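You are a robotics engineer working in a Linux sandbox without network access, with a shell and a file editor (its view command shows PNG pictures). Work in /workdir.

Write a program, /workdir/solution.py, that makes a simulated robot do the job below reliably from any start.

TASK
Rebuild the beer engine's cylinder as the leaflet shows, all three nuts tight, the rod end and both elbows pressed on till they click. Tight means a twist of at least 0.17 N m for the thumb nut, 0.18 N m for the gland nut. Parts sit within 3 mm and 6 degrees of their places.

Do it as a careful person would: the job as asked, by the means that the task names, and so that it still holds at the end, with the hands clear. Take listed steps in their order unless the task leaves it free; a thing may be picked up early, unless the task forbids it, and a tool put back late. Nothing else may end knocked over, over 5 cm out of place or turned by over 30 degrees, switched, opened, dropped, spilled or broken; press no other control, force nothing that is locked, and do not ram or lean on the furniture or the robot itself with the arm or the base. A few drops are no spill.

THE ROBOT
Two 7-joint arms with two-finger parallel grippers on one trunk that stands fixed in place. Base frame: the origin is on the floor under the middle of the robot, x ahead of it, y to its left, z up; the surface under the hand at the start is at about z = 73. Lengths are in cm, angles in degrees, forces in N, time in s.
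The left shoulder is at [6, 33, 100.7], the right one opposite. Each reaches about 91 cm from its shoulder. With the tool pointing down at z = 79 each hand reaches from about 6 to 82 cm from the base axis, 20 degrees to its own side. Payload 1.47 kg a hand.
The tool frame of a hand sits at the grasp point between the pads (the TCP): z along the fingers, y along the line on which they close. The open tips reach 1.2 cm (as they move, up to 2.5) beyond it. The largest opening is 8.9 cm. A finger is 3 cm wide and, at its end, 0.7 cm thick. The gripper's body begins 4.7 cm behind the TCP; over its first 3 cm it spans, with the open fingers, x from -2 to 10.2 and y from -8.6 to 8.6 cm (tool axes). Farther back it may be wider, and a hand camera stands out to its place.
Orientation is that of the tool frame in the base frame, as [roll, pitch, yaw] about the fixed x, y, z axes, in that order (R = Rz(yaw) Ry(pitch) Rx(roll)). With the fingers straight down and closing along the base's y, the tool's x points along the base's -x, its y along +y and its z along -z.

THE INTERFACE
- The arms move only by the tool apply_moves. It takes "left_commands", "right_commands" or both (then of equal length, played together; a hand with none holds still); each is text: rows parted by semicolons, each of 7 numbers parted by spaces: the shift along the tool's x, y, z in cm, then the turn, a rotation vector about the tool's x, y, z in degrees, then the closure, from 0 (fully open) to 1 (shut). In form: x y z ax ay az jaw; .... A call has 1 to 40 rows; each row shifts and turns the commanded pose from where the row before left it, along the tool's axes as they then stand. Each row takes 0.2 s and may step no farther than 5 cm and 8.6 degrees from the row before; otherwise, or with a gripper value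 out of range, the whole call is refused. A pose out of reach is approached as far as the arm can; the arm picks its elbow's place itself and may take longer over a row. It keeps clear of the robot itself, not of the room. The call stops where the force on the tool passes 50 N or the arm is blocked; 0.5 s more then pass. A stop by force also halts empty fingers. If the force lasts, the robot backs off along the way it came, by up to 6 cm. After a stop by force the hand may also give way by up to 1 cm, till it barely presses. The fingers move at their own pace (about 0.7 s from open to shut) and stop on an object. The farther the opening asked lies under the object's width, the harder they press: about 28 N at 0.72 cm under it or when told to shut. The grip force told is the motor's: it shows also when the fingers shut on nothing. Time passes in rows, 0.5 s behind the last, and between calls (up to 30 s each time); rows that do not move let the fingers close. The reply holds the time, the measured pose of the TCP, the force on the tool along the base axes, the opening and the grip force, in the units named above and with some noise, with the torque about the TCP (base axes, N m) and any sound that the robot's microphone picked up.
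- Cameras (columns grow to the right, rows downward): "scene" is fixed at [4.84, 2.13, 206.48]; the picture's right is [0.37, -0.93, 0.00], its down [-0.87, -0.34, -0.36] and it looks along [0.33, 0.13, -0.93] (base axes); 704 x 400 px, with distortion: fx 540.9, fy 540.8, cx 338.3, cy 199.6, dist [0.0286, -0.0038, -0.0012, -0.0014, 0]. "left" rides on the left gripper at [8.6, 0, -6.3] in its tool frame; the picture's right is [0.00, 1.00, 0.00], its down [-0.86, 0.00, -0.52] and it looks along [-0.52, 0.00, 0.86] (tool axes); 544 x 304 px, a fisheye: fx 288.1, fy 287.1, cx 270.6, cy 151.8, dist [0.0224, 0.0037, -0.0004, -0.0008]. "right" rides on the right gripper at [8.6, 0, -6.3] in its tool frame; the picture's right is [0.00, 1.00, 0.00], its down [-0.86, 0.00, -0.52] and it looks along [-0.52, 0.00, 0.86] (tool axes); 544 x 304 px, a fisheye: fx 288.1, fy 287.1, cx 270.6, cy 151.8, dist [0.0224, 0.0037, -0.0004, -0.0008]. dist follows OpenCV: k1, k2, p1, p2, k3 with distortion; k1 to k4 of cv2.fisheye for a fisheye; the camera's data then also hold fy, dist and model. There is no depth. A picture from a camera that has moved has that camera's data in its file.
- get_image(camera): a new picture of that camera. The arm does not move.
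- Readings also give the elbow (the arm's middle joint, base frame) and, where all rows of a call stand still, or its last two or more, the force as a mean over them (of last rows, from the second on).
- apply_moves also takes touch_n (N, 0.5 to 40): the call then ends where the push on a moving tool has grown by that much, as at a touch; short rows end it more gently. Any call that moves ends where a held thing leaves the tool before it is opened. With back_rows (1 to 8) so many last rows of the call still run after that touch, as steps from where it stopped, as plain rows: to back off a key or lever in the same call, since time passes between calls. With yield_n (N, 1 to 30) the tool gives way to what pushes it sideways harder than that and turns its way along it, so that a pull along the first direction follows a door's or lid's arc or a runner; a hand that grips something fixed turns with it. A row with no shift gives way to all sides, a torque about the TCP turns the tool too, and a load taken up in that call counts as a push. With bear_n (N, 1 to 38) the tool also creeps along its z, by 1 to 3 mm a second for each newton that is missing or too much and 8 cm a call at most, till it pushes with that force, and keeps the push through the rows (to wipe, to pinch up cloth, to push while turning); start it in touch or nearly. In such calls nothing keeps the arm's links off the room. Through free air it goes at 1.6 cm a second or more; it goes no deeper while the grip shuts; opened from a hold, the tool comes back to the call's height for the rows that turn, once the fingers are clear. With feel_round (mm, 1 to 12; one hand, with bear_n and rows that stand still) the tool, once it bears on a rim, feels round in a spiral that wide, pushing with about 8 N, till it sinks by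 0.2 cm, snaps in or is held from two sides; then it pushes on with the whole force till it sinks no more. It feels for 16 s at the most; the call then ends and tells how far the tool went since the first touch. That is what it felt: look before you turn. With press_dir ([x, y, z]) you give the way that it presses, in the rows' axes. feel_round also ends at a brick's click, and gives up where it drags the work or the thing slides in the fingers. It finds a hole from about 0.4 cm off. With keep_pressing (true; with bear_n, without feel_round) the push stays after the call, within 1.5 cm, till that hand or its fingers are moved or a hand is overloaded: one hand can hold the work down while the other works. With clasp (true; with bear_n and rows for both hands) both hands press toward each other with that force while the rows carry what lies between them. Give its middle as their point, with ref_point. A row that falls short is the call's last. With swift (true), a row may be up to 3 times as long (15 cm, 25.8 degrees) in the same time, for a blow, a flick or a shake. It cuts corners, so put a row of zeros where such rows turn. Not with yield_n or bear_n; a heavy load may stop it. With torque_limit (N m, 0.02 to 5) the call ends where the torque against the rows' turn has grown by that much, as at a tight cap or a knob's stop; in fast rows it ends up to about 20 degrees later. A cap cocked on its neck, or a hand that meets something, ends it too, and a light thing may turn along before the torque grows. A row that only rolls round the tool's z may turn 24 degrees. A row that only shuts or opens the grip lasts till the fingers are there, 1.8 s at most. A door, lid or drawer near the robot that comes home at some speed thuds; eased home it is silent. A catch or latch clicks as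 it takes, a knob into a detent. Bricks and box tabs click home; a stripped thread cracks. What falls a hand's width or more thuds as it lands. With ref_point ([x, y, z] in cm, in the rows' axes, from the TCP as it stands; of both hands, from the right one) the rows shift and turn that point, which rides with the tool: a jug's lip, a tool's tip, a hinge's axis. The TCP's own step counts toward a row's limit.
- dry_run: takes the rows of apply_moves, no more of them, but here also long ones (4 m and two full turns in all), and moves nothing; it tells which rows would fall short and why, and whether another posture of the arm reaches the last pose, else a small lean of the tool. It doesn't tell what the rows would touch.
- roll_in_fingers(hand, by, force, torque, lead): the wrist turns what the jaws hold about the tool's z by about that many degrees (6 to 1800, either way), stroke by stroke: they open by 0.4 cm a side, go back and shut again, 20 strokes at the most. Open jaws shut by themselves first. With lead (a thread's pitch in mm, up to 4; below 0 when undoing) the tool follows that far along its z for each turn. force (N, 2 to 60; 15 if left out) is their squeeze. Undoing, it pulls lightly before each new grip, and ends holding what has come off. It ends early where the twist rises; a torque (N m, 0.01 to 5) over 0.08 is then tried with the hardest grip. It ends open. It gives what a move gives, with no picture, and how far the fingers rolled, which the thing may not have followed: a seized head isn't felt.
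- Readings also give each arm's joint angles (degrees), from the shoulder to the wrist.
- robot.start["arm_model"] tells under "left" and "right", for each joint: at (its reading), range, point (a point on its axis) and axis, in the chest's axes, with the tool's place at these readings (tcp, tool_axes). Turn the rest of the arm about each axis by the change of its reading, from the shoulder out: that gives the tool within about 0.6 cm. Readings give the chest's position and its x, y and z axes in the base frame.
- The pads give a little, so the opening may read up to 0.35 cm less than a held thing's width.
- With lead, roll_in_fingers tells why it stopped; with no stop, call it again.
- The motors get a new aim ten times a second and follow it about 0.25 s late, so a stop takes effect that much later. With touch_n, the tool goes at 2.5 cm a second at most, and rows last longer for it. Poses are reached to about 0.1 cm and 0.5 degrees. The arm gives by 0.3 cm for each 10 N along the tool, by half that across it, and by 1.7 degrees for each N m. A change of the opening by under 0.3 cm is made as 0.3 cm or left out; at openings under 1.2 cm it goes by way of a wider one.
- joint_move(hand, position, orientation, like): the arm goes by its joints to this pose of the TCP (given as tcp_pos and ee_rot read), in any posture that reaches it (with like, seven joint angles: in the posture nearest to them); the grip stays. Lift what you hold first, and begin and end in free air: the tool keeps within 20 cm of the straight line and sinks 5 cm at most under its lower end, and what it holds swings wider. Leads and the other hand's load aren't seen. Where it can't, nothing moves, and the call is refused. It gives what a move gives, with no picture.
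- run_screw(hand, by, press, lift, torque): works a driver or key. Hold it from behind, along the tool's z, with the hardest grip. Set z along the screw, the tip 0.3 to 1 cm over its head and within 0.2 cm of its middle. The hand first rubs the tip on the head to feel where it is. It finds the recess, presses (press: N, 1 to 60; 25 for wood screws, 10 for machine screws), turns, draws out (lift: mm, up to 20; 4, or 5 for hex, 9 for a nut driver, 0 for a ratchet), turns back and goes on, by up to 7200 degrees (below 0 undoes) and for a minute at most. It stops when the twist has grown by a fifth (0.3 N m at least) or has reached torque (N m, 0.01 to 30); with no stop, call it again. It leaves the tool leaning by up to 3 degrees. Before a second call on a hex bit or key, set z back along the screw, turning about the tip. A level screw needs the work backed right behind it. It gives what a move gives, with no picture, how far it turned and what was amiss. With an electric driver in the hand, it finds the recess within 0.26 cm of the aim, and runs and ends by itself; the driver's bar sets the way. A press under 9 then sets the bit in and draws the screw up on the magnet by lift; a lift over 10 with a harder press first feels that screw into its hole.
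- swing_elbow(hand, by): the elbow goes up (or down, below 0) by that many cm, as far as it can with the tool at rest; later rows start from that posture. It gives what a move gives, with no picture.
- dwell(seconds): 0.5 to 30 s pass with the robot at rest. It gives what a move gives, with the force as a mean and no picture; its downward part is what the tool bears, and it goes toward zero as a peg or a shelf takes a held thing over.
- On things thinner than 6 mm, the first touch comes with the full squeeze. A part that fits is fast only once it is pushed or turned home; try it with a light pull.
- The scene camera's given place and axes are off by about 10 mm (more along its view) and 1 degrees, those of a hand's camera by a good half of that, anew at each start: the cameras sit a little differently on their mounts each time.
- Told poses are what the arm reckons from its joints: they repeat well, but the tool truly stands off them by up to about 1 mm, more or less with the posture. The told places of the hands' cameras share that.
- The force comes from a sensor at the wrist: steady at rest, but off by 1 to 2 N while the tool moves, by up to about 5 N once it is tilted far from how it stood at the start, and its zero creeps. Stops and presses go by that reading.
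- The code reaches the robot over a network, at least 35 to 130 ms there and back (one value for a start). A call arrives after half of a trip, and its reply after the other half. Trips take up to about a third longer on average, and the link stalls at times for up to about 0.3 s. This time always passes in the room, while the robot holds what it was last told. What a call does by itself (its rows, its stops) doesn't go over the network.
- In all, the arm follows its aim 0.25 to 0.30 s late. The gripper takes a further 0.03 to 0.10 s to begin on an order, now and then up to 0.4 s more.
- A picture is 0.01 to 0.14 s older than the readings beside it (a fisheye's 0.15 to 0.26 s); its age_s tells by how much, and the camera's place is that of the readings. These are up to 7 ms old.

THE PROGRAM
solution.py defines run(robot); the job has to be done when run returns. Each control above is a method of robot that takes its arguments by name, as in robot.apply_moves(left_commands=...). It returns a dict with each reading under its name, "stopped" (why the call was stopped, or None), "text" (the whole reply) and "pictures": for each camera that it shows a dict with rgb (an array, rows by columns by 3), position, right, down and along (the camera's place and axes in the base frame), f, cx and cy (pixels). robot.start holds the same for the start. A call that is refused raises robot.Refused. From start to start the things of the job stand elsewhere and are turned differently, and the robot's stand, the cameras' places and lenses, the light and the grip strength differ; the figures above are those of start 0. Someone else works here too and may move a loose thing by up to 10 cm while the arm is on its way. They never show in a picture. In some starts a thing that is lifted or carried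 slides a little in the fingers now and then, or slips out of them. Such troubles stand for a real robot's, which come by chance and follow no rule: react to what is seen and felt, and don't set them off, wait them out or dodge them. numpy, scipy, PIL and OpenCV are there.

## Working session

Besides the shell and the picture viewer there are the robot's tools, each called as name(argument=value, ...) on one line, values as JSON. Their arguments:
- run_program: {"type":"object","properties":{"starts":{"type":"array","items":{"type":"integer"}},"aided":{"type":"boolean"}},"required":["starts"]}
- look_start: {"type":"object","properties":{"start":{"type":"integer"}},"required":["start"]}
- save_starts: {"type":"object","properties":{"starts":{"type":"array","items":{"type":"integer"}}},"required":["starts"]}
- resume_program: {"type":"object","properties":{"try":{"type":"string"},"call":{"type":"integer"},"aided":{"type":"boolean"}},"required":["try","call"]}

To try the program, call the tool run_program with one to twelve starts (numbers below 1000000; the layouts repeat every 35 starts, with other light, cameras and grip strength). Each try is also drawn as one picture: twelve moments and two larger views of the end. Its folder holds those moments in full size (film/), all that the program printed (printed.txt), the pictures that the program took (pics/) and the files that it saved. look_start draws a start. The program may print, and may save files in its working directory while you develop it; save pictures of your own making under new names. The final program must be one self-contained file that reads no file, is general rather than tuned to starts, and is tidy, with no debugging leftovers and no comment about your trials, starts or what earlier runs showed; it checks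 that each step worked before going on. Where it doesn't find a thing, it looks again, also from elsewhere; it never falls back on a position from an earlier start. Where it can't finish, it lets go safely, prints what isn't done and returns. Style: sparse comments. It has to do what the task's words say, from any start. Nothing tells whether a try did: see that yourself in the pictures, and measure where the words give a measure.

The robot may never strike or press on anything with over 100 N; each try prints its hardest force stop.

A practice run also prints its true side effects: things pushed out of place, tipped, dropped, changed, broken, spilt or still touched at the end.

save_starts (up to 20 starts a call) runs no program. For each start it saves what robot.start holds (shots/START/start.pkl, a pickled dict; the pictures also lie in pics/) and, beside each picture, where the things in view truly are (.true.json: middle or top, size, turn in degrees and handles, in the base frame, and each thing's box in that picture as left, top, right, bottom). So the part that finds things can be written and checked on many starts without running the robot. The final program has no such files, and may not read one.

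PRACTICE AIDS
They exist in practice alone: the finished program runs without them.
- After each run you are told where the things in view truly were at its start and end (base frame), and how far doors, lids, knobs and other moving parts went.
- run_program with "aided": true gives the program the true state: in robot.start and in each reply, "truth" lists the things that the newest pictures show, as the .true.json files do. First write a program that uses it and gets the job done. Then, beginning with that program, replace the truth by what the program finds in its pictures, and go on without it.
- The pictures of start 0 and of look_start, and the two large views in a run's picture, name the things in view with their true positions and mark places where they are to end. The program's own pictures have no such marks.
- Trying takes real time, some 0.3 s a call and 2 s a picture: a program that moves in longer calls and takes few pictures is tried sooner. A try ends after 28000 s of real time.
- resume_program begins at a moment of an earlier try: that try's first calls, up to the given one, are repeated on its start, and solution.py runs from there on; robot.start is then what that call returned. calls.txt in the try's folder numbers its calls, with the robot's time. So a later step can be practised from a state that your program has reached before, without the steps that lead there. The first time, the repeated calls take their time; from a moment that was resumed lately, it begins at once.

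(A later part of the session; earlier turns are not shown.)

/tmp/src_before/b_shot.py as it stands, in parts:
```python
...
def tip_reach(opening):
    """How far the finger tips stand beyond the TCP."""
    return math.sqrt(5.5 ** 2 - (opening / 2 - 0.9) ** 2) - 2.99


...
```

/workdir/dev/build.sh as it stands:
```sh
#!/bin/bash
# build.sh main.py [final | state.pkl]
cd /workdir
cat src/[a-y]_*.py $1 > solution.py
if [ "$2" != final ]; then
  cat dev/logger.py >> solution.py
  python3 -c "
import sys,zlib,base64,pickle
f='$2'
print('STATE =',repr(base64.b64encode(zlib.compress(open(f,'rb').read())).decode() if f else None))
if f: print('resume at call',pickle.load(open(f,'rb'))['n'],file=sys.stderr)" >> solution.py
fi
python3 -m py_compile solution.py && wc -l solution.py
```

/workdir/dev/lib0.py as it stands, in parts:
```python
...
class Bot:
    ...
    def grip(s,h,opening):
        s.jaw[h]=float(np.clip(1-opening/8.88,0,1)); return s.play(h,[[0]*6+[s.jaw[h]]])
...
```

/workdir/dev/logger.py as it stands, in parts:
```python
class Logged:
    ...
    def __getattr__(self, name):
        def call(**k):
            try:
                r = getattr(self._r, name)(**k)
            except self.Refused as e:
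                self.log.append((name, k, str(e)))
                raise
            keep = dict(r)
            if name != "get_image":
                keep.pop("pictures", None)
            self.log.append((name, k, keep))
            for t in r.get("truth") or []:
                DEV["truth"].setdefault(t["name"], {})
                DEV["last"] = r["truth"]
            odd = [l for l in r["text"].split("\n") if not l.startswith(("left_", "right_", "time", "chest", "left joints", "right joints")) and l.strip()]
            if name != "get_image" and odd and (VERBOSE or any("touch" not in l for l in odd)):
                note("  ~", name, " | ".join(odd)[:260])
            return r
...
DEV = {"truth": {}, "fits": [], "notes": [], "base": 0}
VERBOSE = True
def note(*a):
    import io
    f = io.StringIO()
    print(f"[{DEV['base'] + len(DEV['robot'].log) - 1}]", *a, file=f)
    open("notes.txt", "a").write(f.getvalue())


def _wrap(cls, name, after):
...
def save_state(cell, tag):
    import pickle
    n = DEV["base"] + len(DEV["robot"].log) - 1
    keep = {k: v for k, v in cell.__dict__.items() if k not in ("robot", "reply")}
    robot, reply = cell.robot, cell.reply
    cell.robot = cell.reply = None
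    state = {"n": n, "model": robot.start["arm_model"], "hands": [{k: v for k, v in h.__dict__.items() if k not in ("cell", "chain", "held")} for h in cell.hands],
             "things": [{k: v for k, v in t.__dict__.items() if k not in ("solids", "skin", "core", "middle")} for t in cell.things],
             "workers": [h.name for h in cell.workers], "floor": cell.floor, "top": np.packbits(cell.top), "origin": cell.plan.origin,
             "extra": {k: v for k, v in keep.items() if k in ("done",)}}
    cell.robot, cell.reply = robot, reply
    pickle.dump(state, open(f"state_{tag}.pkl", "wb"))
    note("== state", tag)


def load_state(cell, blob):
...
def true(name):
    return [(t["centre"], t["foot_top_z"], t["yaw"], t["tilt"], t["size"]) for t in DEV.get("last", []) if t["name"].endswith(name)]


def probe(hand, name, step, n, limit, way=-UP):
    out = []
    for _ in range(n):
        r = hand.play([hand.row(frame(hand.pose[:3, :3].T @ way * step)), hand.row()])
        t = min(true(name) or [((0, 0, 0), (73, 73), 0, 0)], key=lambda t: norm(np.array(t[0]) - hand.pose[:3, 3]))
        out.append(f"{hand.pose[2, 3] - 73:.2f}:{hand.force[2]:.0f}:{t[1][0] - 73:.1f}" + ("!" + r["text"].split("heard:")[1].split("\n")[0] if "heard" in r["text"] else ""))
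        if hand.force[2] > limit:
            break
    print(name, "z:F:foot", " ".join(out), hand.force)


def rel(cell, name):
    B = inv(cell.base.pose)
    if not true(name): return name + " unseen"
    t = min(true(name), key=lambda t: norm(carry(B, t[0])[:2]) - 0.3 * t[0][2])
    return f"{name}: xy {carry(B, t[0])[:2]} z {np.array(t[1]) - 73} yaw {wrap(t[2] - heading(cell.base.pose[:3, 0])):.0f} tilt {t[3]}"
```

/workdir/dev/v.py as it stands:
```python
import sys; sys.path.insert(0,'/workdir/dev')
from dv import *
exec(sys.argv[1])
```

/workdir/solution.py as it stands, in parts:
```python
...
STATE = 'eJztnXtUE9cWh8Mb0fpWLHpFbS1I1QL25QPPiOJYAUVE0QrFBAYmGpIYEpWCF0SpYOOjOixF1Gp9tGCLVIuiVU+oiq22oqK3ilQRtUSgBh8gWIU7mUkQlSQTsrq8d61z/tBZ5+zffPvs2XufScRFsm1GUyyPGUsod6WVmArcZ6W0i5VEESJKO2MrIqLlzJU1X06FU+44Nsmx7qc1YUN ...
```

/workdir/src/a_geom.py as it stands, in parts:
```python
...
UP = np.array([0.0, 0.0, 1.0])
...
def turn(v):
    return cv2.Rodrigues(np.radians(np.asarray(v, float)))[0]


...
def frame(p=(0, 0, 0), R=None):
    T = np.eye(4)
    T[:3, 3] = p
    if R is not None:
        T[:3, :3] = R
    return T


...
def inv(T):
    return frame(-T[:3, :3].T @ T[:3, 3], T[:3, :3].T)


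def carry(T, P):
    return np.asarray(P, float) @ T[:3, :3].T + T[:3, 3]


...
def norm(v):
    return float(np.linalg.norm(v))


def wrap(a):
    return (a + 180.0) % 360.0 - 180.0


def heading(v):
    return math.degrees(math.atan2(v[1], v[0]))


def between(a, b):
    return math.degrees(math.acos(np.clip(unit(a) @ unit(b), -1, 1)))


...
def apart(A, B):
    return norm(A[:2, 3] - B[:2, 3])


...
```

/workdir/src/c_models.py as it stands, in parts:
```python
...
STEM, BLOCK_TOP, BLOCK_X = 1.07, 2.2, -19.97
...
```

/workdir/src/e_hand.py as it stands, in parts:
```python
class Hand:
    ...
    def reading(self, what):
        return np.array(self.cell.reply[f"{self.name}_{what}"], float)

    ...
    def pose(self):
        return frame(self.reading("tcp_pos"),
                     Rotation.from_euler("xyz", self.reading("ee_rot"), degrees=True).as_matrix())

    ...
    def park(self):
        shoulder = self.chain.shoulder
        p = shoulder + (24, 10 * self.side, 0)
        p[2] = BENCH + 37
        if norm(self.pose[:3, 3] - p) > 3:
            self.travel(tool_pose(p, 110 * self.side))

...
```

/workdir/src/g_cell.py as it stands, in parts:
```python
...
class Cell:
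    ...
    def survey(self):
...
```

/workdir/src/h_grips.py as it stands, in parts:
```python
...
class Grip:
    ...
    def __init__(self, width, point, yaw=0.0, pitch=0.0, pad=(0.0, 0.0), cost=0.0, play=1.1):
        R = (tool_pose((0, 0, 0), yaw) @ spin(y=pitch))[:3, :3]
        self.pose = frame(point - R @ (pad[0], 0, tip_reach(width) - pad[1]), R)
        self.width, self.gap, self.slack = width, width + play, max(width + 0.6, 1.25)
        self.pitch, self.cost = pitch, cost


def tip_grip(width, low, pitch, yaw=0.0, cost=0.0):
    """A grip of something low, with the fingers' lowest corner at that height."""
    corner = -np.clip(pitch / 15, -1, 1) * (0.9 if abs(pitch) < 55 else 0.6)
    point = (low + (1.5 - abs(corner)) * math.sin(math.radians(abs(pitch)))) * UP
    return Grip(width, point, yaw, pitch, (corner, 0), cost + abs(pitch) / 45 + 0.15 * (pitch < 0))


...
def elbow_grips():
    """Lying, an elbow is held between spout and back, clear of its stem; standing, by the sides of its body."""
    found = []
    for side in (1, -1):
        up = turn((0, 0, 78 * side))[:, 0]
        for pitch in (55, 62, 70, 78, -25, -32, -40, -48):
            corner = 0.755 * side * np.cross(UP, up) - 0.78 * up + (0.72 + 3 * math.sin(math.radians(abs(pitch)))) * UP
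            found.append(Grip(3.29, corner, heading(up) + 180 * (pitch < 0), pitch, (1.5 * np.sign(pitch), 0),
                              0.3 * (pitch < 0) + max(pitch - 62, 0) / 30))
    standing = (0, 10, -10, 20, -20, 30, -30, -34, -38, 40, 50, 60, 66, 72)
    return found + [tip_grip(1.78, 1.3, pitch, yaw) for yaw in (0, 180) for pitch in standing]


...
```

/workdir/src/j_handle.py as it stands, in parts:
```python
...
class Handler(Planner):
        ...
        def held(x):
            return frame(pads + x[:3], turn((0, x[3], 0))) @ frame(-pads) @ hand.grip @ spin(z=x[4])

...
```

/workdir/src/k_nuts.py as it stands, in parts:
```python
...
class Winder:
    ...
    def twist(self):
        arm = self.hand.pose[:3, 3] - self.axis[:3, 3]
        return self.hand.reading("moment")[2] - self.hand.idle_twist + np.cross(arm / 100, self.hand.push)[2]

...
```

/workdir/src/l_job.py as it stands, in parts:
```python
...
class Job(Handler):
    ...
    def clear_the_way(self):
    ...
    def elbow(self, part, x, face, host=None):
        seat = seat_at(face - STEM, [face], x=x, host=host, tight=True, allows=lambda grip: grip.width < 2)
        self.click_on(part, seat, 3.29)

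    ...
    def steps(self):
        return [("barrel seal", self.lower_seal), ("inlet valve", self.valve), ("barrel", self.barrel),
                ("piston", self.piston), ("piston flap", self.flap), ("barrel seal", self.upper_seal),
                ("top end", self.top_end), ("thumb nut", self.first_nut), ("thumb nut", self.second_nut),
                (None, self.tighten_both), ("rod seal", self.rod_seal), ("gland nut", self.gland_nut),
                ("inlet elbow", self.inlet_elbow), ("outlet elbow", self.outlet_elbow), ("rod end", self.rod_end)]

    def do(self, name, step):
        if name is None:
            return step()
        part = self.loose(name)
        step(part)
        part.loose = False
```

```bash
cd /workdir; python3 - <<'EOF'
p='/workdir/src/h_grips.py'
s=open(p).read()
s=s.replace('''        self.pitch, self.cost = pitch, cost
''','''        self.pitch, self.cost = pitch, cost

    @property
    def low(self):
        """The height of the fingers' lowest corner in the part's frame."""
        return carry(self.pose, (0, 0, tip_reach(self.width)))[2] - 1.5 * abs(self.pose[2, 0])
''')
s=s.replace('''    standing = (0, 10, -10, 20, -20, 30, -30, -34, -38, 40, 50, 60, 66, 72)
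''','''        for pitch in (63, 70):
            found.append(tip_grip(3.29, 1.25, pitch, 101 * side, 1.0))
            found[-1].pose[:3, 3] += turn((0, 0, 11 * side)) @ (-0.755, 0, 0)
    standing = (0, 10, -10, 20, -20, 30, -30, -34, -38, -42, 40, 50, 60, 66, 72)
''')
open(p,'w').write(s)
p='/workdir/src/l_job.py'
s=open(p).read()
s=s.replace("allows=lambda grip: grip.width < 2","allows=lambda grip: grip.low > STEM + 0.1")
open(p,'w').write(s)
p='/workdir/dev/logger.py'
s=open(p).read()
s=s.replace('if k in ("done",)','if k in ("done", "clicks")')
s=s.replace("if name != \"get_image\" and odd and (VERBOSE or any(\"touch\" not in l for l in odd)):","if name != \"get_image\" and odd:")
s=s.replace('''" | ".join(odd)[:260])''','''" | ".join(odd).replace("the force on the tool changed by as much as was asked; the commanded pose now lies on the row's line, as far along as the tool got", "TOUCH").replace("the torque grew by the amount asked; the commanded pose is now the measured one", "TORQUE").replace(" (left hand)", "").replace(" (right hand)", "").replace("apply_moves ", "")[:300])''').replace('note("  ~", name, ','note("  ~", ')
s=s.replace('''            for t in r.get("truth") or []:
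                DEV["truth"].setdefault(t["name"], {})
                DEV["last"] = r["truth"]
''','''            if r.get("truth"):
                DEV["last"] = r["truth"]
''')
a=s.index("def probe(");b=s.index("def rel(")
s=s[:a]+s[b:]
a=s.index("def rel(")
s=s[:a]+'''def rel(cell, name, near=None):
    B = inv(cell.base.pose)
    if not true(name): return "unseen"
    t = min(true(name), key=lambda t: norm(np.array(t[0]) - near))
    p = carry(B, t[0])
    return "(%.1f,%.1f,%.1f-%.1f y%.0f t%.0f)" % (p[0], p[1], t[1][0] - 73, t[1][1] - 73, wrap(t[2] - heading(cell.base.pose[:3, 0])), t[3])


def _hold_error(hand):
    if hand.held is None or not true(hand.held.name): return ""
    c = carry(hand.pose @ hand.grip, hand.held.middle)
    t = min(true(hand.held.name), key=lambda t: norm(np.array(t[0]) - c))
    return f"err {(np.array(t[0]) - c).round(2)} tilt {t[3]:.0f}/{between((hand.pose @ hand.grip)[:3, 2], UP):.0f}"


_wrap(Handler, "next_move", lambda self, m, part, seat: note("move", part.name, m.hand.name, "p%.0f w%.1f s%.1f" % (m.grip.pitch, m.grip.width, m.score), "" if m.seat is seat else f"via {m.end[:3, 3].round(1)}"))
_wrap(Handler, "close_on", lambda self, r, hand, *a: note("close", r, hand.opening, hand.reading("grasp_force"), _hold_error(hand)))
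_wrap(Handler, "look_at_hold", lambda self, r, hand, *a: note("hold", _hold_error(hand)))
_wrap(Handler, "lower", lambda self, r, hand, *a: note("lower %.2f" % r, hand.push, _hold_error(hand)))
_wrap(Handler, "feel", lambda self, r, hand, *a: note("feel", hand.pose[:3, 3], hand.push, _hold_error(hand)))
_wrap(Handler, "seated", lambda self, r, hand, part, *a, **k: note("seated", part.name, rel(self, part.name, part.centre)))
_wrap(Winder, "wind", lambda self, r, most: note("wind", r, "%.0f twist %.2f" % (self.turned, self.twist()), _hold_error(self.hand)))
_wrap(Winder, "caught", lambda self, r: note("caught", r))
_press = Handler.press


def _traced(self, hand, home, *a, **k):
    n = len(DEV["robot"].log)
    r = _press(self, hand, home, *a, **k)
    rs = [x[2] for x in DEV["robot"].log[n:] if x[0] == "apply_moves"]
    note("press", r, " ".join("%.2f:%.0f" % (x[hand.name + "_tcp_pos"][2] - home, x[hand.name + "_wrist_force"][2] - hand.idle_force[2]) for x in rs), _hold_error(hand))
    return r


Handler.press = _traced
'''
open(p,'w').write(s)
EOF
cat > dev/m2.py <<'EOF'


def run(robot):
    cell = Job(robot)
    cell.done = 0
    if STATE:
        load_state(cell, STATE)
        if cell.done == 0:
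            cell.done = 12
            for p in cell.parts:
                p.loose = apart(p.pose, cell.base.pose) > 6
    else:
        cell.survey()
        cell.clear_the_way()
        save_state(cell, "00")
    for name, step in cell.steps()[cell.done:]:
        note("#", step.__name__)
        cell.do(name, step)
        cell.done += 1
        save_state(cell, "%02d" % cell.done)
    for hand in cell.hands:
        hand.park()
    print("all done", cell.clicks)
EOF
bash dev/build.sh dev/m2.py runs/020_start35/state_gland.pkl
```

```text
2274 solution.pyresume at call 502
```

resume_program(try="020_start35", call=502, aided=true)

```text
start 35: the program ran to its end; ended at 1106 s after 116 calls; force stops 0; side effects: cyl outlet is still touched; picture: runs/021_start35/film.png
truly, at the start (base frame, cm): inlet valve middle [47.2, 40.0, 74.4], turned -147.0 degrees; barrel seal middle [41.7, 14.6, 73.3], turned 73.0 degrees; barrel seal middle [57.6, 29.5, 73.3], turned -148.0 degrees; cylinder barrel middle [51.0, 47.3, 78.9], turned 37.0 degrees; piston middle [47.4, 28.6, 83.5], turned -165.0 degrees; piston flap middle [65.4, 31.5, 73.4], turned -110.0 degrees; top end middle [64.4, -8.4, 75.2], turned -97.0 degrees; rod seal middle [41.6, 36.3, 73.5], turned -23.0 degrees; thumb nut middle [52.0, -2.4, 73.9], turned -12.0 degrees; thumb nut middle [67.3, 16.7, 73.9], turned -175.0 degrees; gland nut middle [39.5, -9.5, 74.0], turned -113.0 degrees; rod end middle [42.1, 7.8, 73.9], turned 0.0 degrees; inlet elbow middle [40.5, -18.9, 73.7], turned -121.0 degrees; outlet elbow middle [31.7, 30.3, 73.7], turned 5.0 degrees
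truly, at the end (base frame, cm): barrel seal middle [55.9, 12.0, 76.6], turned -1.0 degrees; barrel seal middle [55.9, 12.1, 87.8], turned 178.0 degrees; cylinder barrel middle [55.9, 12.0, 82.2], turned -53.0 degrees; piston middle [55.8, 12.0, 86.7], turned 165.0 degrees; piston flap middle [55.7, 12.0, 79.4], turned -165.0 degrees; top end middle [54.3, 12.1, 90.3], turned -91.0 degrees; thumb nut middle [55.8, 7.0, 90.5], turned -124.0 degrees; thumb nut middle [55.8, 17.0, 90.4], turned -128.0 degrees; gland nut middle [55.8, 12.1, 92.5], turned -57.0 degrees; rod end middle [41.0, 0.1, 73.9], turned 155.0 degrees; inlet elbow middle [49.3, 12.0, 76.8], turned -89.0 degrees; outlet elbow middle [35.9, 19.6, 80.2], turned 151.0 degrees
    goal = self.bring(move)
  File "solution.py", line 1763, in bring
    hand.travel(over)
    ~~~~~~~~~~~^^^^^^
  File "solution.py", line 875, in travel
    raise Trouble(f"the {self.name} hand finds no way to {goal[:3, 3].round()}")
<run_path>.Trouble: the right hand finds no way to [34. 19. 80.]

real 255 cpu 28
```

```bash
cd /workdir; cat runs/021*/notes.txt | cut -c1-330; python3 dev/v.py "show_pics('021'); calls('021',612,620,'right')"
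```

```text
[502] # inlet_elbow
[502] move inlet elbow right p55 w3.3 s4.9 via [-20.1  -0.    1.1]
[506]   fit refit [ 0.22 -0.15  0.03 -1.02 -0.55 -0.01] n 78 share 0.70
[509] close True 3.29 27.5 err [-0.22  0.1   0.03] tilt 90/91
[512]   fit look_at_hold [-0.02  0.   -0.02  0.   -1.28] n 81 share 0.66
[512]   fit look_at_hold [ 0.01  0.   -0.11  0.14 -2.24] n 82 share 0.82
[512] hold err [-0.08  0.04  0.25] tilt 1/0
[512]   fit look_at_seat [-0.08 -0.14 -0.    0.11] n 229 share 0.87
[512]   fit look_at_seat [ 0.17 -0.02 -0.    0.  ] n 165 share 0.84
[517] lower 0.50 [0.01 0.23 0.14] err [-0.04  0.07  0.2 ] tilt 1/0
[519] move inlet elbow right p-34 w1.8 s1.7 
[522]   fit refit [ 0.02 -0.01 -0.    0.25  0.26 -7.91] n 95 share 0.82
[525] close True 1.81 21.0 err [ 0.   -0.04  0.  ] tilt 1/0
[528]   fit look_at_hold [-0.01  0.01 -0.01  0.07 -1.33] n 125 share 0.56
[528]   fit look_at_hold [-0.08  0.01  0.07  0.69 -2.06] n 126 share 0.57
[528] hold err [-0.01 -0.03 -0.09] tilt 1/0
[528]   fit look_at_seat [-0.06 -0.01  0.07  0.13] n 751 share 0.71
[533]   ~ stopped in row 13: TOUCH
[533] lower 0.22 [-0.06 -0.45  0.67] err [-0.04 -0.06 -0.04] tilt 1/0
[544]   ~ heard: snap
[558] press False 0.21:3 0.20:7 0.20:10 0.19:12 0.19:15 0.18:18 0.17:21 0.15:23 0.10:25 0.04:25 -0.19:26 -0.19:28 -0.19:30 -0.19:34 -0.20:36 -0.20:38 -0.20:42 -0.20:26 -0.20:15 -0.20:11 -0.19:8 -0.19:7 -0.19:4 -0.19:4 -0.19:3 err [-0.   -0.    0.27] tilt 0/1
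[564]   fit look_at_seat [ 0.06  0.08 -0.02  0.01] n 575 share 0.54
[567]   ~ stopped in row 13: TOUCH
[585] press False 0.19:4 0.18:9 0.18:12 0.17:17 0.17:20 0.16:25 0.16:29 0.15:32 0.15:36 0.15:37 0.12:42 0.15:21 0.16:11 0.18:7 0.19:5 0.18:4 0.18:3 0.18:3 
[588]   fit look_at_seat [ 0.06  0.07 -0.02 -0.02] n 531 share 0.49
[588]   fit seated [ 0.01 -0.02 -0.1   0.86  0.22  0.43] n 42 share 1.00
[588] seated inlet elbow (-6.6,-0.0,2.1-5.4 y-89 t0)
[588] == state 13
[588] # outlet_elbow
[588] move outlet elbow right p62 w3.3 s6.0 via [-20.1   6.    1.1]
[592]   fit refit [ 0.16 -0.01  0.01  1.43 -0.73  0.34] n 81 share 0.86
[597] close False 4.37 0.1 
[597] move outlet elbow right p62 w3.3 s5.9 via [-20.1   6.    1.1]
[600]   fit refit [-0.07 -0.   -0.    0.47 -0.69  4.11] n 82 share 0.20
[607] move outlet elbow right p62 w3.3 s6.0 via [-20.1   6.    1.1]
[611]   fit refit [ 0.22 -0.02  0.01  2.81  1.08 -0.35] n 87 share 0.80
[614] close True 3.29 27.4 err [-0.07 -0.05 -0.05] tilt 90/89
[616]   ~ right hand out of reach, approached as far as the arm can: row 16 (row 16: the arm would meet the other arm; short by 0.7 cm and 7.0 degrees)
[617]   ~ right hand out of reach, approached as far as the arm can: row 1 (row 1: the arm would meet the other arm; short by 0.9 cm and 4.0 degrees)
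[618]   ~ right hand out of reach, approached as far as the arm can: row 1 (row 1: the arm would meet the other arm; short by 1.0 cm and 4.0 degrees)
612 apply 3  [33.22 27.85 79.14] [179.5  26.5 -74.1] op 4.37 0.1 F [-0.5, 0.7, 0.1] M [-0.1, -0.11, -0.01] 
613 apply 13 {'touch_n': 4} [32.73 29.3  76.03] [179.5  26.5 -74.1] op 4.37 0.1 F [-0.6, 0.7, 0.1] M [-0.1, -0.12, -0.01] 
614 apply 1  [32.73 29.3  76.07] [179.5  26.5 -74.1] op 3.29 27.4 F [-0.5, 0.6, 0.1] M [-0.08, -0.1, 0.0] 
615 apply 7  [32.66 29.33 79.05] [179.5  26.5 -74.1] op 3.29 27.0 F [-0.6, 0.9, -0.2] M [-0.1, -0.11, -0.01] 
616 apply 19  [33.92 20.19 82.  ] [-171.3  -55.5  -25.9] op 3.29 28.0 F [-0.2, 0.7, -0.6] M [-0.09, -0.1, -0.08] 
617 apply 4  [33.93 20.19 82.  ] [-171.2  -55.4  -26.1] op 3.29 27.7 F [-0.1, 0.7, -0.4] M [-0.07, -0.07, -0.08] 
618 apply 4  [33.93 20.19 82.  ] [-171.2  -55.4  -26.1] op 3.29 27.6 F [-0.1, 0.6, -0.5] M [-0.08, -0.09, -0.07] 
```

View /tmp/m.png

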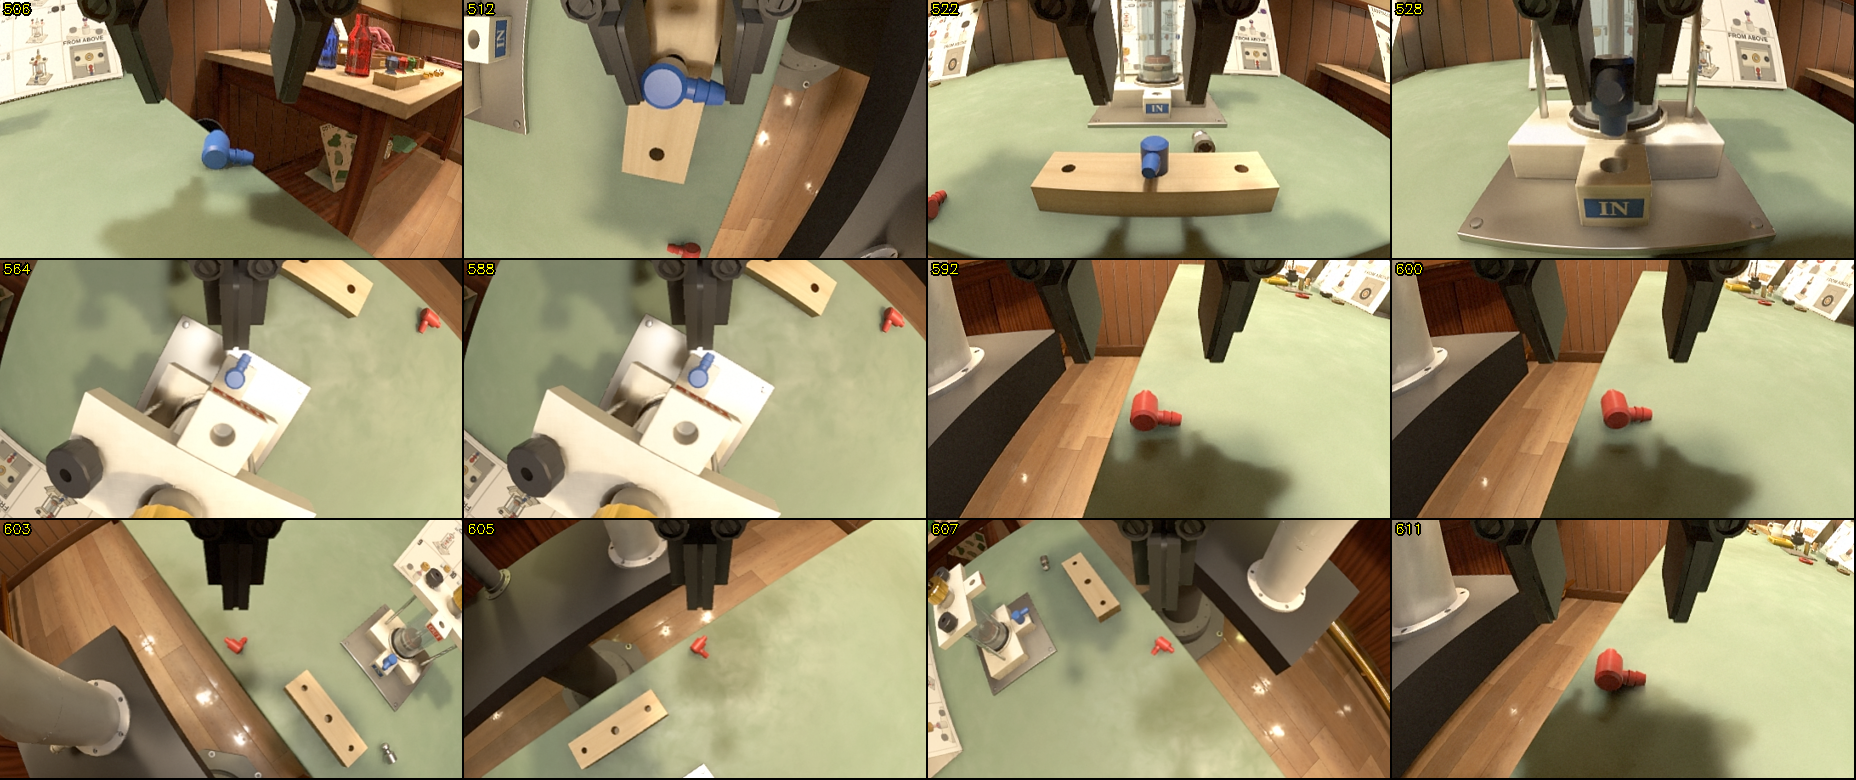

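```bash
cd /workdir; python3 dev/v.py "
truths('021','rod end'); truths('021','outlet elbow',588,612); calls('021',592,597,'right'); calls('021',519,534,'right')
log=load_log('021'); r=log[596-502][2]; print(r['stopped'], r['right_elbow']); r=log[616-502][2]; print(r['text'][-900:]); print(r['left_joint angles'],r['left_elbow'],r['left_tcp_pos'])"
```

```text
502 start [([42.1, 7.8, 73.9], 0.0, 97)]
524 apply_moves [([42.3, 0.5, 73.9], -66.0, 97)]
525 apply_moves [([41.0, 0.1, 73.9], 155.0, 97)]
588 get_image [([31.7, 30.3, 73.7], 5.0, 90)]
595 apply_moves [([32.2, 30.7, 73.8], 6.0, 92)]
596 apply_moves [([32.2, 30.7, 73.7], 15.0, 90)]
592 pic right
593 apply 3  [32.15 27.19 79.19] [-180.    28.   -83.7] op 4.37 0.1 F [-0.6, 0.7, 0.2] M [-0.1, -0.12, -0.02] 
594 apply 14 {'touch_n': 4} [31.94 28.85 76.15] [-180.    28.   -83.7] op 4.37 0.0 F [-0.6, 0.6, 0.6] M [-0.11, -0.12, -0.03] 
595 apply 1  [32.06 28.82 76.39] [-179.7   28.1  -83.7] op 2.41 0.2 F [-0.8, -0.6, 4.6] M [-0.1, -0.21, -0.06] 
596 apply 1  [32.06 28.79 76.37] [-179.7   28.1  -83.7] op 4.37 0.2 F [-0.8, 0.9, 0.5] M [-0.15, -0.14, -0.04] 
597 apply 5  [32.14 25.55 81.98] [179.8  27.3 -83.4] op 4.37 0.1 F [-0.6, 0.5, 0.2] M [-0.07, -0.12, -0.03] 
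519 apply 9  [37.14  4.1  81.91] [179.5 -55.1 105.3] op 3.89 0.1 F [-0.7, 1.0, 0.2] M [-0.11, -0.08, -0.03] 
520 apply 1  [37.13  4.11 81.91] [179.5 -55.1 105.3] op 2.89 0.0 F [-0.7, 0.8, 0.4] M [-0.12, -0.09, -0.04] 
521 apply 21  [31.31 12.   84.18] [ 179.8   33.8 -179.5] op 2.89 0.1 F [-0.6, 0.7, 0.2] M [-0.08, -0.08, -0.05] 
522 pic right
523 apply 3  [33.25 12.28 81.27] [179.8  33.7 172.7] op 2.89 0.1 F [-0.5, 0.9, 0.0] M [-0.11, -0.08, -0.06] 
524 apply 14 {'touch_n': 4} [35.22 12.02 78.41] [179.8  33.7 172.8] op 2.89 0.0 F [-0.5, 0.8, -0.3] M [-0.1, -0.11, -0.06] 
525 apply 1  [35.21 12.02 78.42] [179.8  33.7 172.8] op 1.81 21.0 F [-0.6, 0.8, 0.1] M [-0.08, -0.13, -0.04] 
526 apply 7  [35.13 12.01 81.39] [179.8  33.7 172.8] op 1.81 20.5 F [-0.4, 0.8, -0.3] M [-0.1, -0.09, -0.06] 
527 apply 6  [49.41 12.01 82.1 ] [-179.8   33.9  179.9] op 1.81 20.2 F [-0.7, 0.7, -0.3] M [-0.09, -0.13, -0.06] 
528 pic right
529 apply 2  [49.25 11.98 81.09] [-180.    33.9 -178.6] op 1.81 20.5 F [-0.6, 0.9, 0.0] M [-0.11, -0.09, -0.07] 
530 apply 2  [49.4  11.95 81.07] [-180.    33.9 -178.6] op 1.81 20.6 F [-0.6, 0.8, 0.0] M [-0.1, -0.09, -0.06] 
531 apply 2  [49.4  11.96 81.08] [ 180.    34.  -178.6] op 1.81 20.3 F [-0.5, 0.8, 0.1] M [-0.1, -0.08, -0.07] 
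532 apply 3  [49.4  11.96 81.08] [ 180.    34.  -178.6] op 1.81 21.3 F [-0.6, 0.8, 0.1] M [-0.1, -0.09, -0.06] 
533 apply 15 {'touch_n': 3} [49.34 12.04 79.55] [-179.9   34.  -178.6] op 1.81 20.6 F [-0.6, 0.3, 0.7] M [-0.06, -0.1, -0.04] STOP
534 apply 3  [49.36 12.04 79.54] [-179.9   34.1 -178.6] op 1.81 20.2 F [-1.3, -0.7, 3.5] M [-0.1, -0.13, -0.05] 
None [5.09, -6.88, 114.91]
time: 1104.6
left_tcp_pos: [30.03, 43.0, 109.99]
left_ee_rot: [-179.9, -0.1, -69.8]
left_wrist_force: [-0.1, 0.2, -0.2]
left_moment: [-0.01, -0.03, 0.0]
left_opening: 0.0
left_grasp_force: 22.8
left_joint angles: [60.2, -68.8, -35.7, 126.1, -36.4, 113.4, -40.5]
left_elbow: [-4.09, 56.92, 115.3]
right_tcp_pos: [33.92, 20.19, 82.0]
right_ee_rot: [-171.3, -55.5, -25.9]
right_wrist_force: [-0.2, 0.7, -0.6]
right_moment: [-0.09, -0.1, -0.08]
right_opening: 3.29
right_grasp_force: 28.0
right_joint angles: [77.2, 42.4, 3.4, 92.7, -63.3, 71.3, 138.2]
right_elbow: [10.91, -9.9, 118.8]
right hand out of reach, approached as far as the arm can: row 16 (row 16: the arm would meet the other arm; short by 0.7 cm and 7.0 degrees)
right joints allow a turn about the tool's z of: [40.0, -310.0]
chest position: [0.0, 0.02, 100.7]
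chest axes: [[1.0, 0.0, 0.0], [0.0, 1.0, 0.0], [0.0, 0.0, 1.0]]
[60.2, -68.8, -35.7, 126.1, -36.4, 113.4, -40.5] [-4.09, 56.92, 115.3] [30.03, 43.0, 109.99]
```

View /workdir/runs/021_start35/film.png

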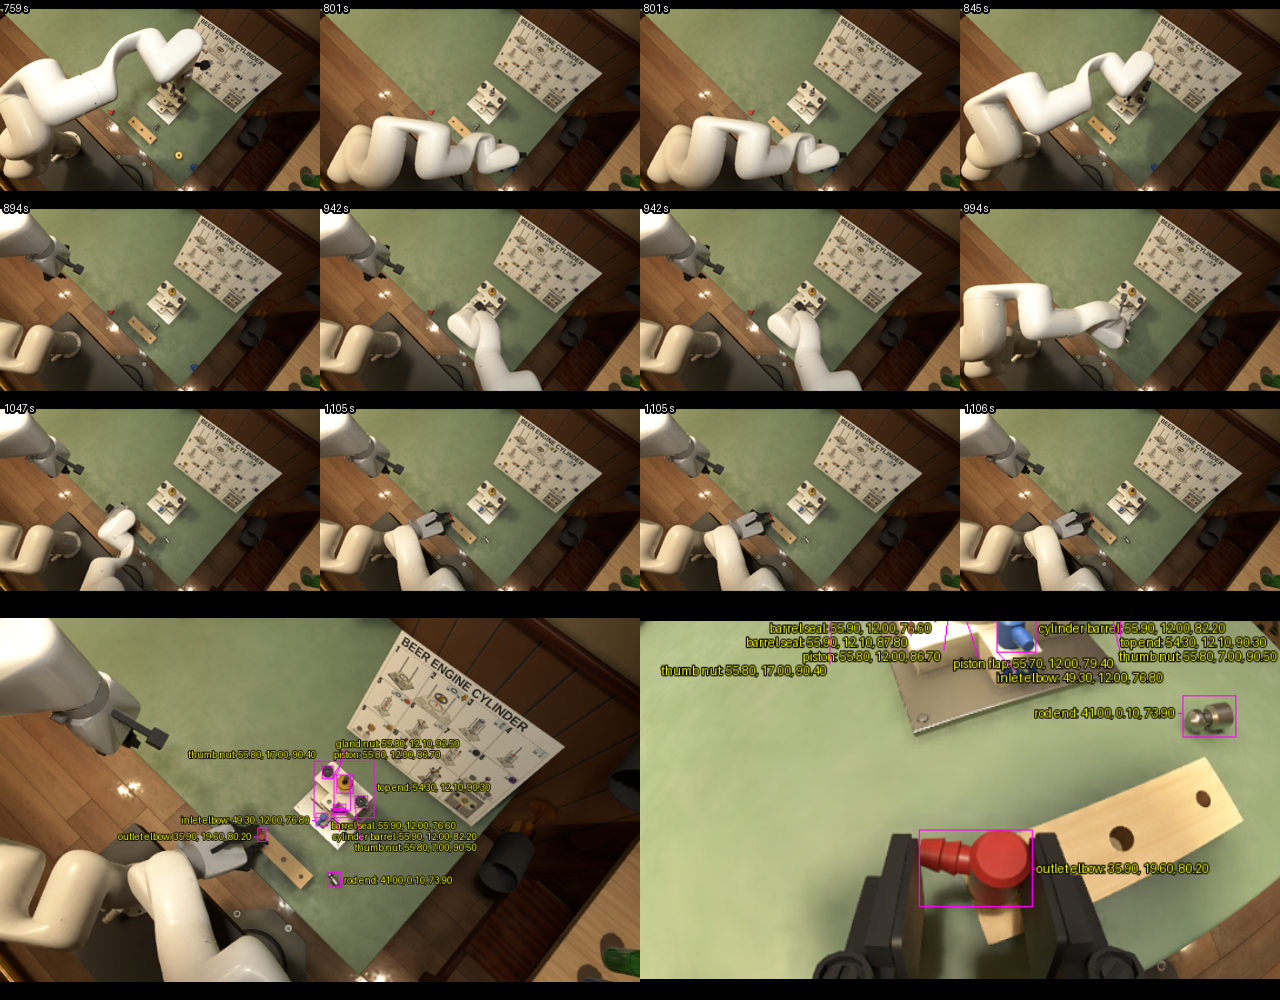

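```bash
cd /workdir && ls -la . src dev runs 2>/dev/null | head -100 && wc -l src/*.py dev/*.py
```

```text
.:
total 144
drwxr-xr-x  9 agent agent   4096 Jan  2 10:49 .
drwxr-xr-x 22 root  root    4096 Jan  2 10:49 ..
drwxr-xr-x  2 agent agent   4096 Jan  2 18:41 __pycache__
drwxr-xr-x  3 agent agent   4096 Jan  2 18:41 dev
drwxr-xr-x  2 agent agent   4096 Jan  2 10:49 pics
drwxr-xr-x 31 agent agent   4096 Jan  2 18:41 runs
drwxr-xr-x 37 agent agent   4096 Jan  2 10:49 shots
-rw-r--r--  1 agent agent 109605 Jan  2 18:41 solution.py
drwxr-xr-x  2 agent agent   4096 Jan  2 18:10 src
drwxr-xr-x  3 agent agent   4096 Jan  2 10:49 start0

dev:
total 160
drwxr-xr-x 3 agent agent 4096 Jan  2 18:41 .
drwxr-xr-x 9 agent agent 4096 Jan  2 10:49 ..
-rwxr-xr-x 1 agent agent  464 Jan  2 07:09 build.sh
-rw-r--r-- 1 agent agent 1192 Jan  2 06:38 col1.py
-rw-r--r-- 1 agent agent  631 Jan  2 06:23 crop.py
-rw-r--r-- 1 agent agent 8018 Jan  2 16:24 dv.py
drwxr-xr-x 2 agent agent 4096 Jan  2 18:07 keep
-rw-r--r-- 1 agent agent 3141 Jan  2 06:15 lib0.py
-rw-r--r-- 1 agent agent 7192 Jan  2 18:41 logger.py
-rw-r--r-- 1 agent agent  759 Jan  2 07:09 m1.py
-rw-r--r-- 1 agent agent  603 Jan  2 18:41 m2.py
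-rw-r--r-- 1 agent agent  196 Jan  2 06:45 m_survey.py
-rw-r--r-- 1 agent agent 2406 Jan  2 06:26 meas1.py
-rw-r--r-- 1 agent agent 1656 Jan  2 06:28 meas2.py
-rw-r--r-- 1 agent agent 1511 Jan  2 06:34 meas3.py
-rw-r--r-- 1 agent agent  940 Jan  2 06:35 meas4.py
-rw-r--r-- 1 agent agent 4048 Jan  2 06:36 meas5.py
-rw-r--r-- 1 agent agent  694 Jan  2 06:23 mont.py
-rw-r--r-- 1 agent agent 3456 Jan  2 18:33 off.py
-rw-r--r-- 1 agent agent  233 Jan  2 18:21 offall.sh
-rw-r--r-- 1 agent agent  635 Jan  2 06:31 t1.py
-rw-r--r-- 1 agent agent  895 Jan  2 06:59 t10.py
-rw-r--r-- 1 agent agent 1575 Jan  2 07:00 t11.py
-rw-r--r-- 1 agent agent  564 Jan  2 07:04 t12.py
-rw-r--r-- 1 agent agent  748 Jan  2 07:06 t13.py
-rw-r--r-- 1 agent agent  691 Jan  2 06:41 t2.py
-rw-r--r-- 1 agent agent  928 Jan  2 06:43 t3.py
-rw-r--r-- 1 agent agent  578 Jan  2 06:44 t4.py
-rw-r--r-- 1 agent agent  240 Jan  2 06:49 t5.py
-rw-r--r-- 1 agent agent  637 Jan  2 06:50 t6.py
-rw-r--r-- 1 agent agent 1933 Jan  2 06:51 t7.py
-rw-r--r-- 1 agent agent  727 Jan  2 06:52 t8.py
-rw-r--r-- 1 agent agent 1867 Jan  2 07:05 t9.py
-rw-r--r-- 1 agent agent   81 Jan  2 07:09 v.py
-rw-r--r-- 1 agent agent 3941 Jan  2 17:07 x1.py
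-rw-r--r-- 1 agent agent 2349 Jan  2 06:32 x2.py
-rw-r--r-- 1 agent agent 3294 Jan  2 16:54 x_lib.py
-rw-r--r-- 1 agent agent 2566 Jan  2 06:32 xbot.py

runs:
total 124
drwxr-xr-x 31 agent agent 4096 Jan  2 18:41 .
drwxr-xr-x  9 agent agent 4096 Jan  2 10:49 ..
drwxr-xr-x  2 agent agent 4096 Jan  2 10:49 004_start0
drwxr-xr-x  2 agent agent 4096 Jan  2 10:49 005_start0
drwxr-xr-x  2 agent agent 4096 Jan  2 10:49 006_start0
drwxr-xr-x  2 agent agent 4096 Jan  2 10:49 007_start35
drwxr-xr-x  2 agent agent 4096 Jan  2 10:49 008_start36
drwxr-xr-x  2 agent agent 4096 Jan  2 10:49 008_start37
drwxr-xr-x  2 agent agent 4096 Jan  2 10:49 008_start38
drwxr-xr-x  2 agent agent 4096 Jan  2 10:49 008_start39
drwxr-xr-x  2 agent agent 4096 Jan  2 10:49 008_start40
drwxr-xr-x  2 agent agent 4096 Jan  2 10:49 008_start41
drwxr-xr-x  2 agent agent 4096 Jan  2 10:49 008_start42
drwxr-xr-x  2 agent agent 4096 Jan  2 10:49 008_start43
drwxr-xr-x  2 agent agent 4096 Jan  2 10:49 008_start44
drwxr-xr-x  2 agent agent 4096 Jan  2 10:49 008_start45
drwxr-xr-x  2 agent agent 4096 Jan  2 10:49 008_start46
drwxr-xr-x  2 agent agent 4096 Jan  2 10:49 008_start47
drwxr-xr-x  2 agent agent 4096 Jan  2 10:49 009_start35
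drwxr-xr-x  4 agent agent 4096 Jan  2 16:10 010_start35
drwxr-xr-x  4 agent agent 4096 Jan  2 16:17 011_start35
drwxr-xr-x  4 agent agent 4096 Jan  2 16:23 012_start35
drwxr-xr-x  4 agent agent 4096 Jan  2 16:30 013_start35
drwxr-xr-x  4 agent agent 4096 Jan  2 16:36 014_start35
drwxr-xr-x  4 agent agent 4096 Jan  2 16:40 015_start35
drwxr-xr-x  4 agent agent 4096 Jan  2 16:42 016_start35
drwxr-xr-x  4 agent agent 4096 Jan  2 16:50 017_start35
drwxr-xr-x  4 agent agent 4096 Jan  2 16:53 018_start35
drwxr-xr-x  4 agent agent 4096 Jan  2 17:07 019_start35
drwxr-xr-x  4 agent agent 4096 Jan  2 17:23 020_start35
drwxr-xr-x  4 agent agent 4096 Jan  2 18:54 021_start35

src:
total 124
drwxr-xr-x 2 agent agent  4096 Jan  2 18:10 .
drwxr-xr-x 9 agent agent  4096 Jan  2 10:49 ..
-rw-r--r-- 1 agent agent  6171 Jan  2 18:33 a_geom.py
-rw-r--r-- 1 agent agent  9064 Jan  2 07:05 b_shot.py
-rw-r--r-- 1 agent agent  8105 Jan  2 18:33 c_models.py
-rw-r--r-- 1 agent agent  4311 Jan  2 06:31 d_arm.py
-rw-r--r-- 1 agent agent 12444 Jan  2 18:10 e_hand.py
-rw-r--r-- 1 agent agent 15047 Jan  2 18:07 f_find.py
-rw-r--r-- 1 agent agent  7581 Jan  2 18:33 g_cell.py
-rw-r--r-- 1 agent agent  6516 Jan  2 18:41 h_grips.py
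   202 src/a_geom.py
   180 src/b_shot.py
   155 src/c_models.py
    83 src/d_arm.py
   279 src/e_hand.py
   319 src/f_find.py
   147 src/g_cell.py
   124 src/h_grips.py
   138 src/i_plan.py
   214 src/j_handle.py
    65 src/k_nuts.py
   180 src/l_job.py
    24 dev/col1.py
    10 dev/crop.py
   135 dev/dv.py
    67 dev/lib0.py
   164 dev/logger.py
    17 dev/m1.py
    23 dev/m2.py
     9 dev/m_survey.py
    31 dev/meas1.py
    17 dev/meas2.py
    23 dev/meas3.py
    13 dev/meas4.py
    32 dev/meas5.py
    13 dev/mont.py
    62 dev/off.py
     8 dev/t1.py
    18 dev/t10.py
    27 dev/t11.py
    13 dev/t12.py
    15 dev/t13.py
     9 dev/t2.py
    19 dev/t3.py
    10 dev/t4.py
     5 dev/t5.py
    16 dev/t6.py
    29 dev/t7.py
    12 dev/t8.py
    29 dev/t9.py
     3 dev/v.py
    99 dev/x1.py
    37 dev/x2.py
    81 dev/x_lib.py
    44 dev/xbot.py
  3200 total
```

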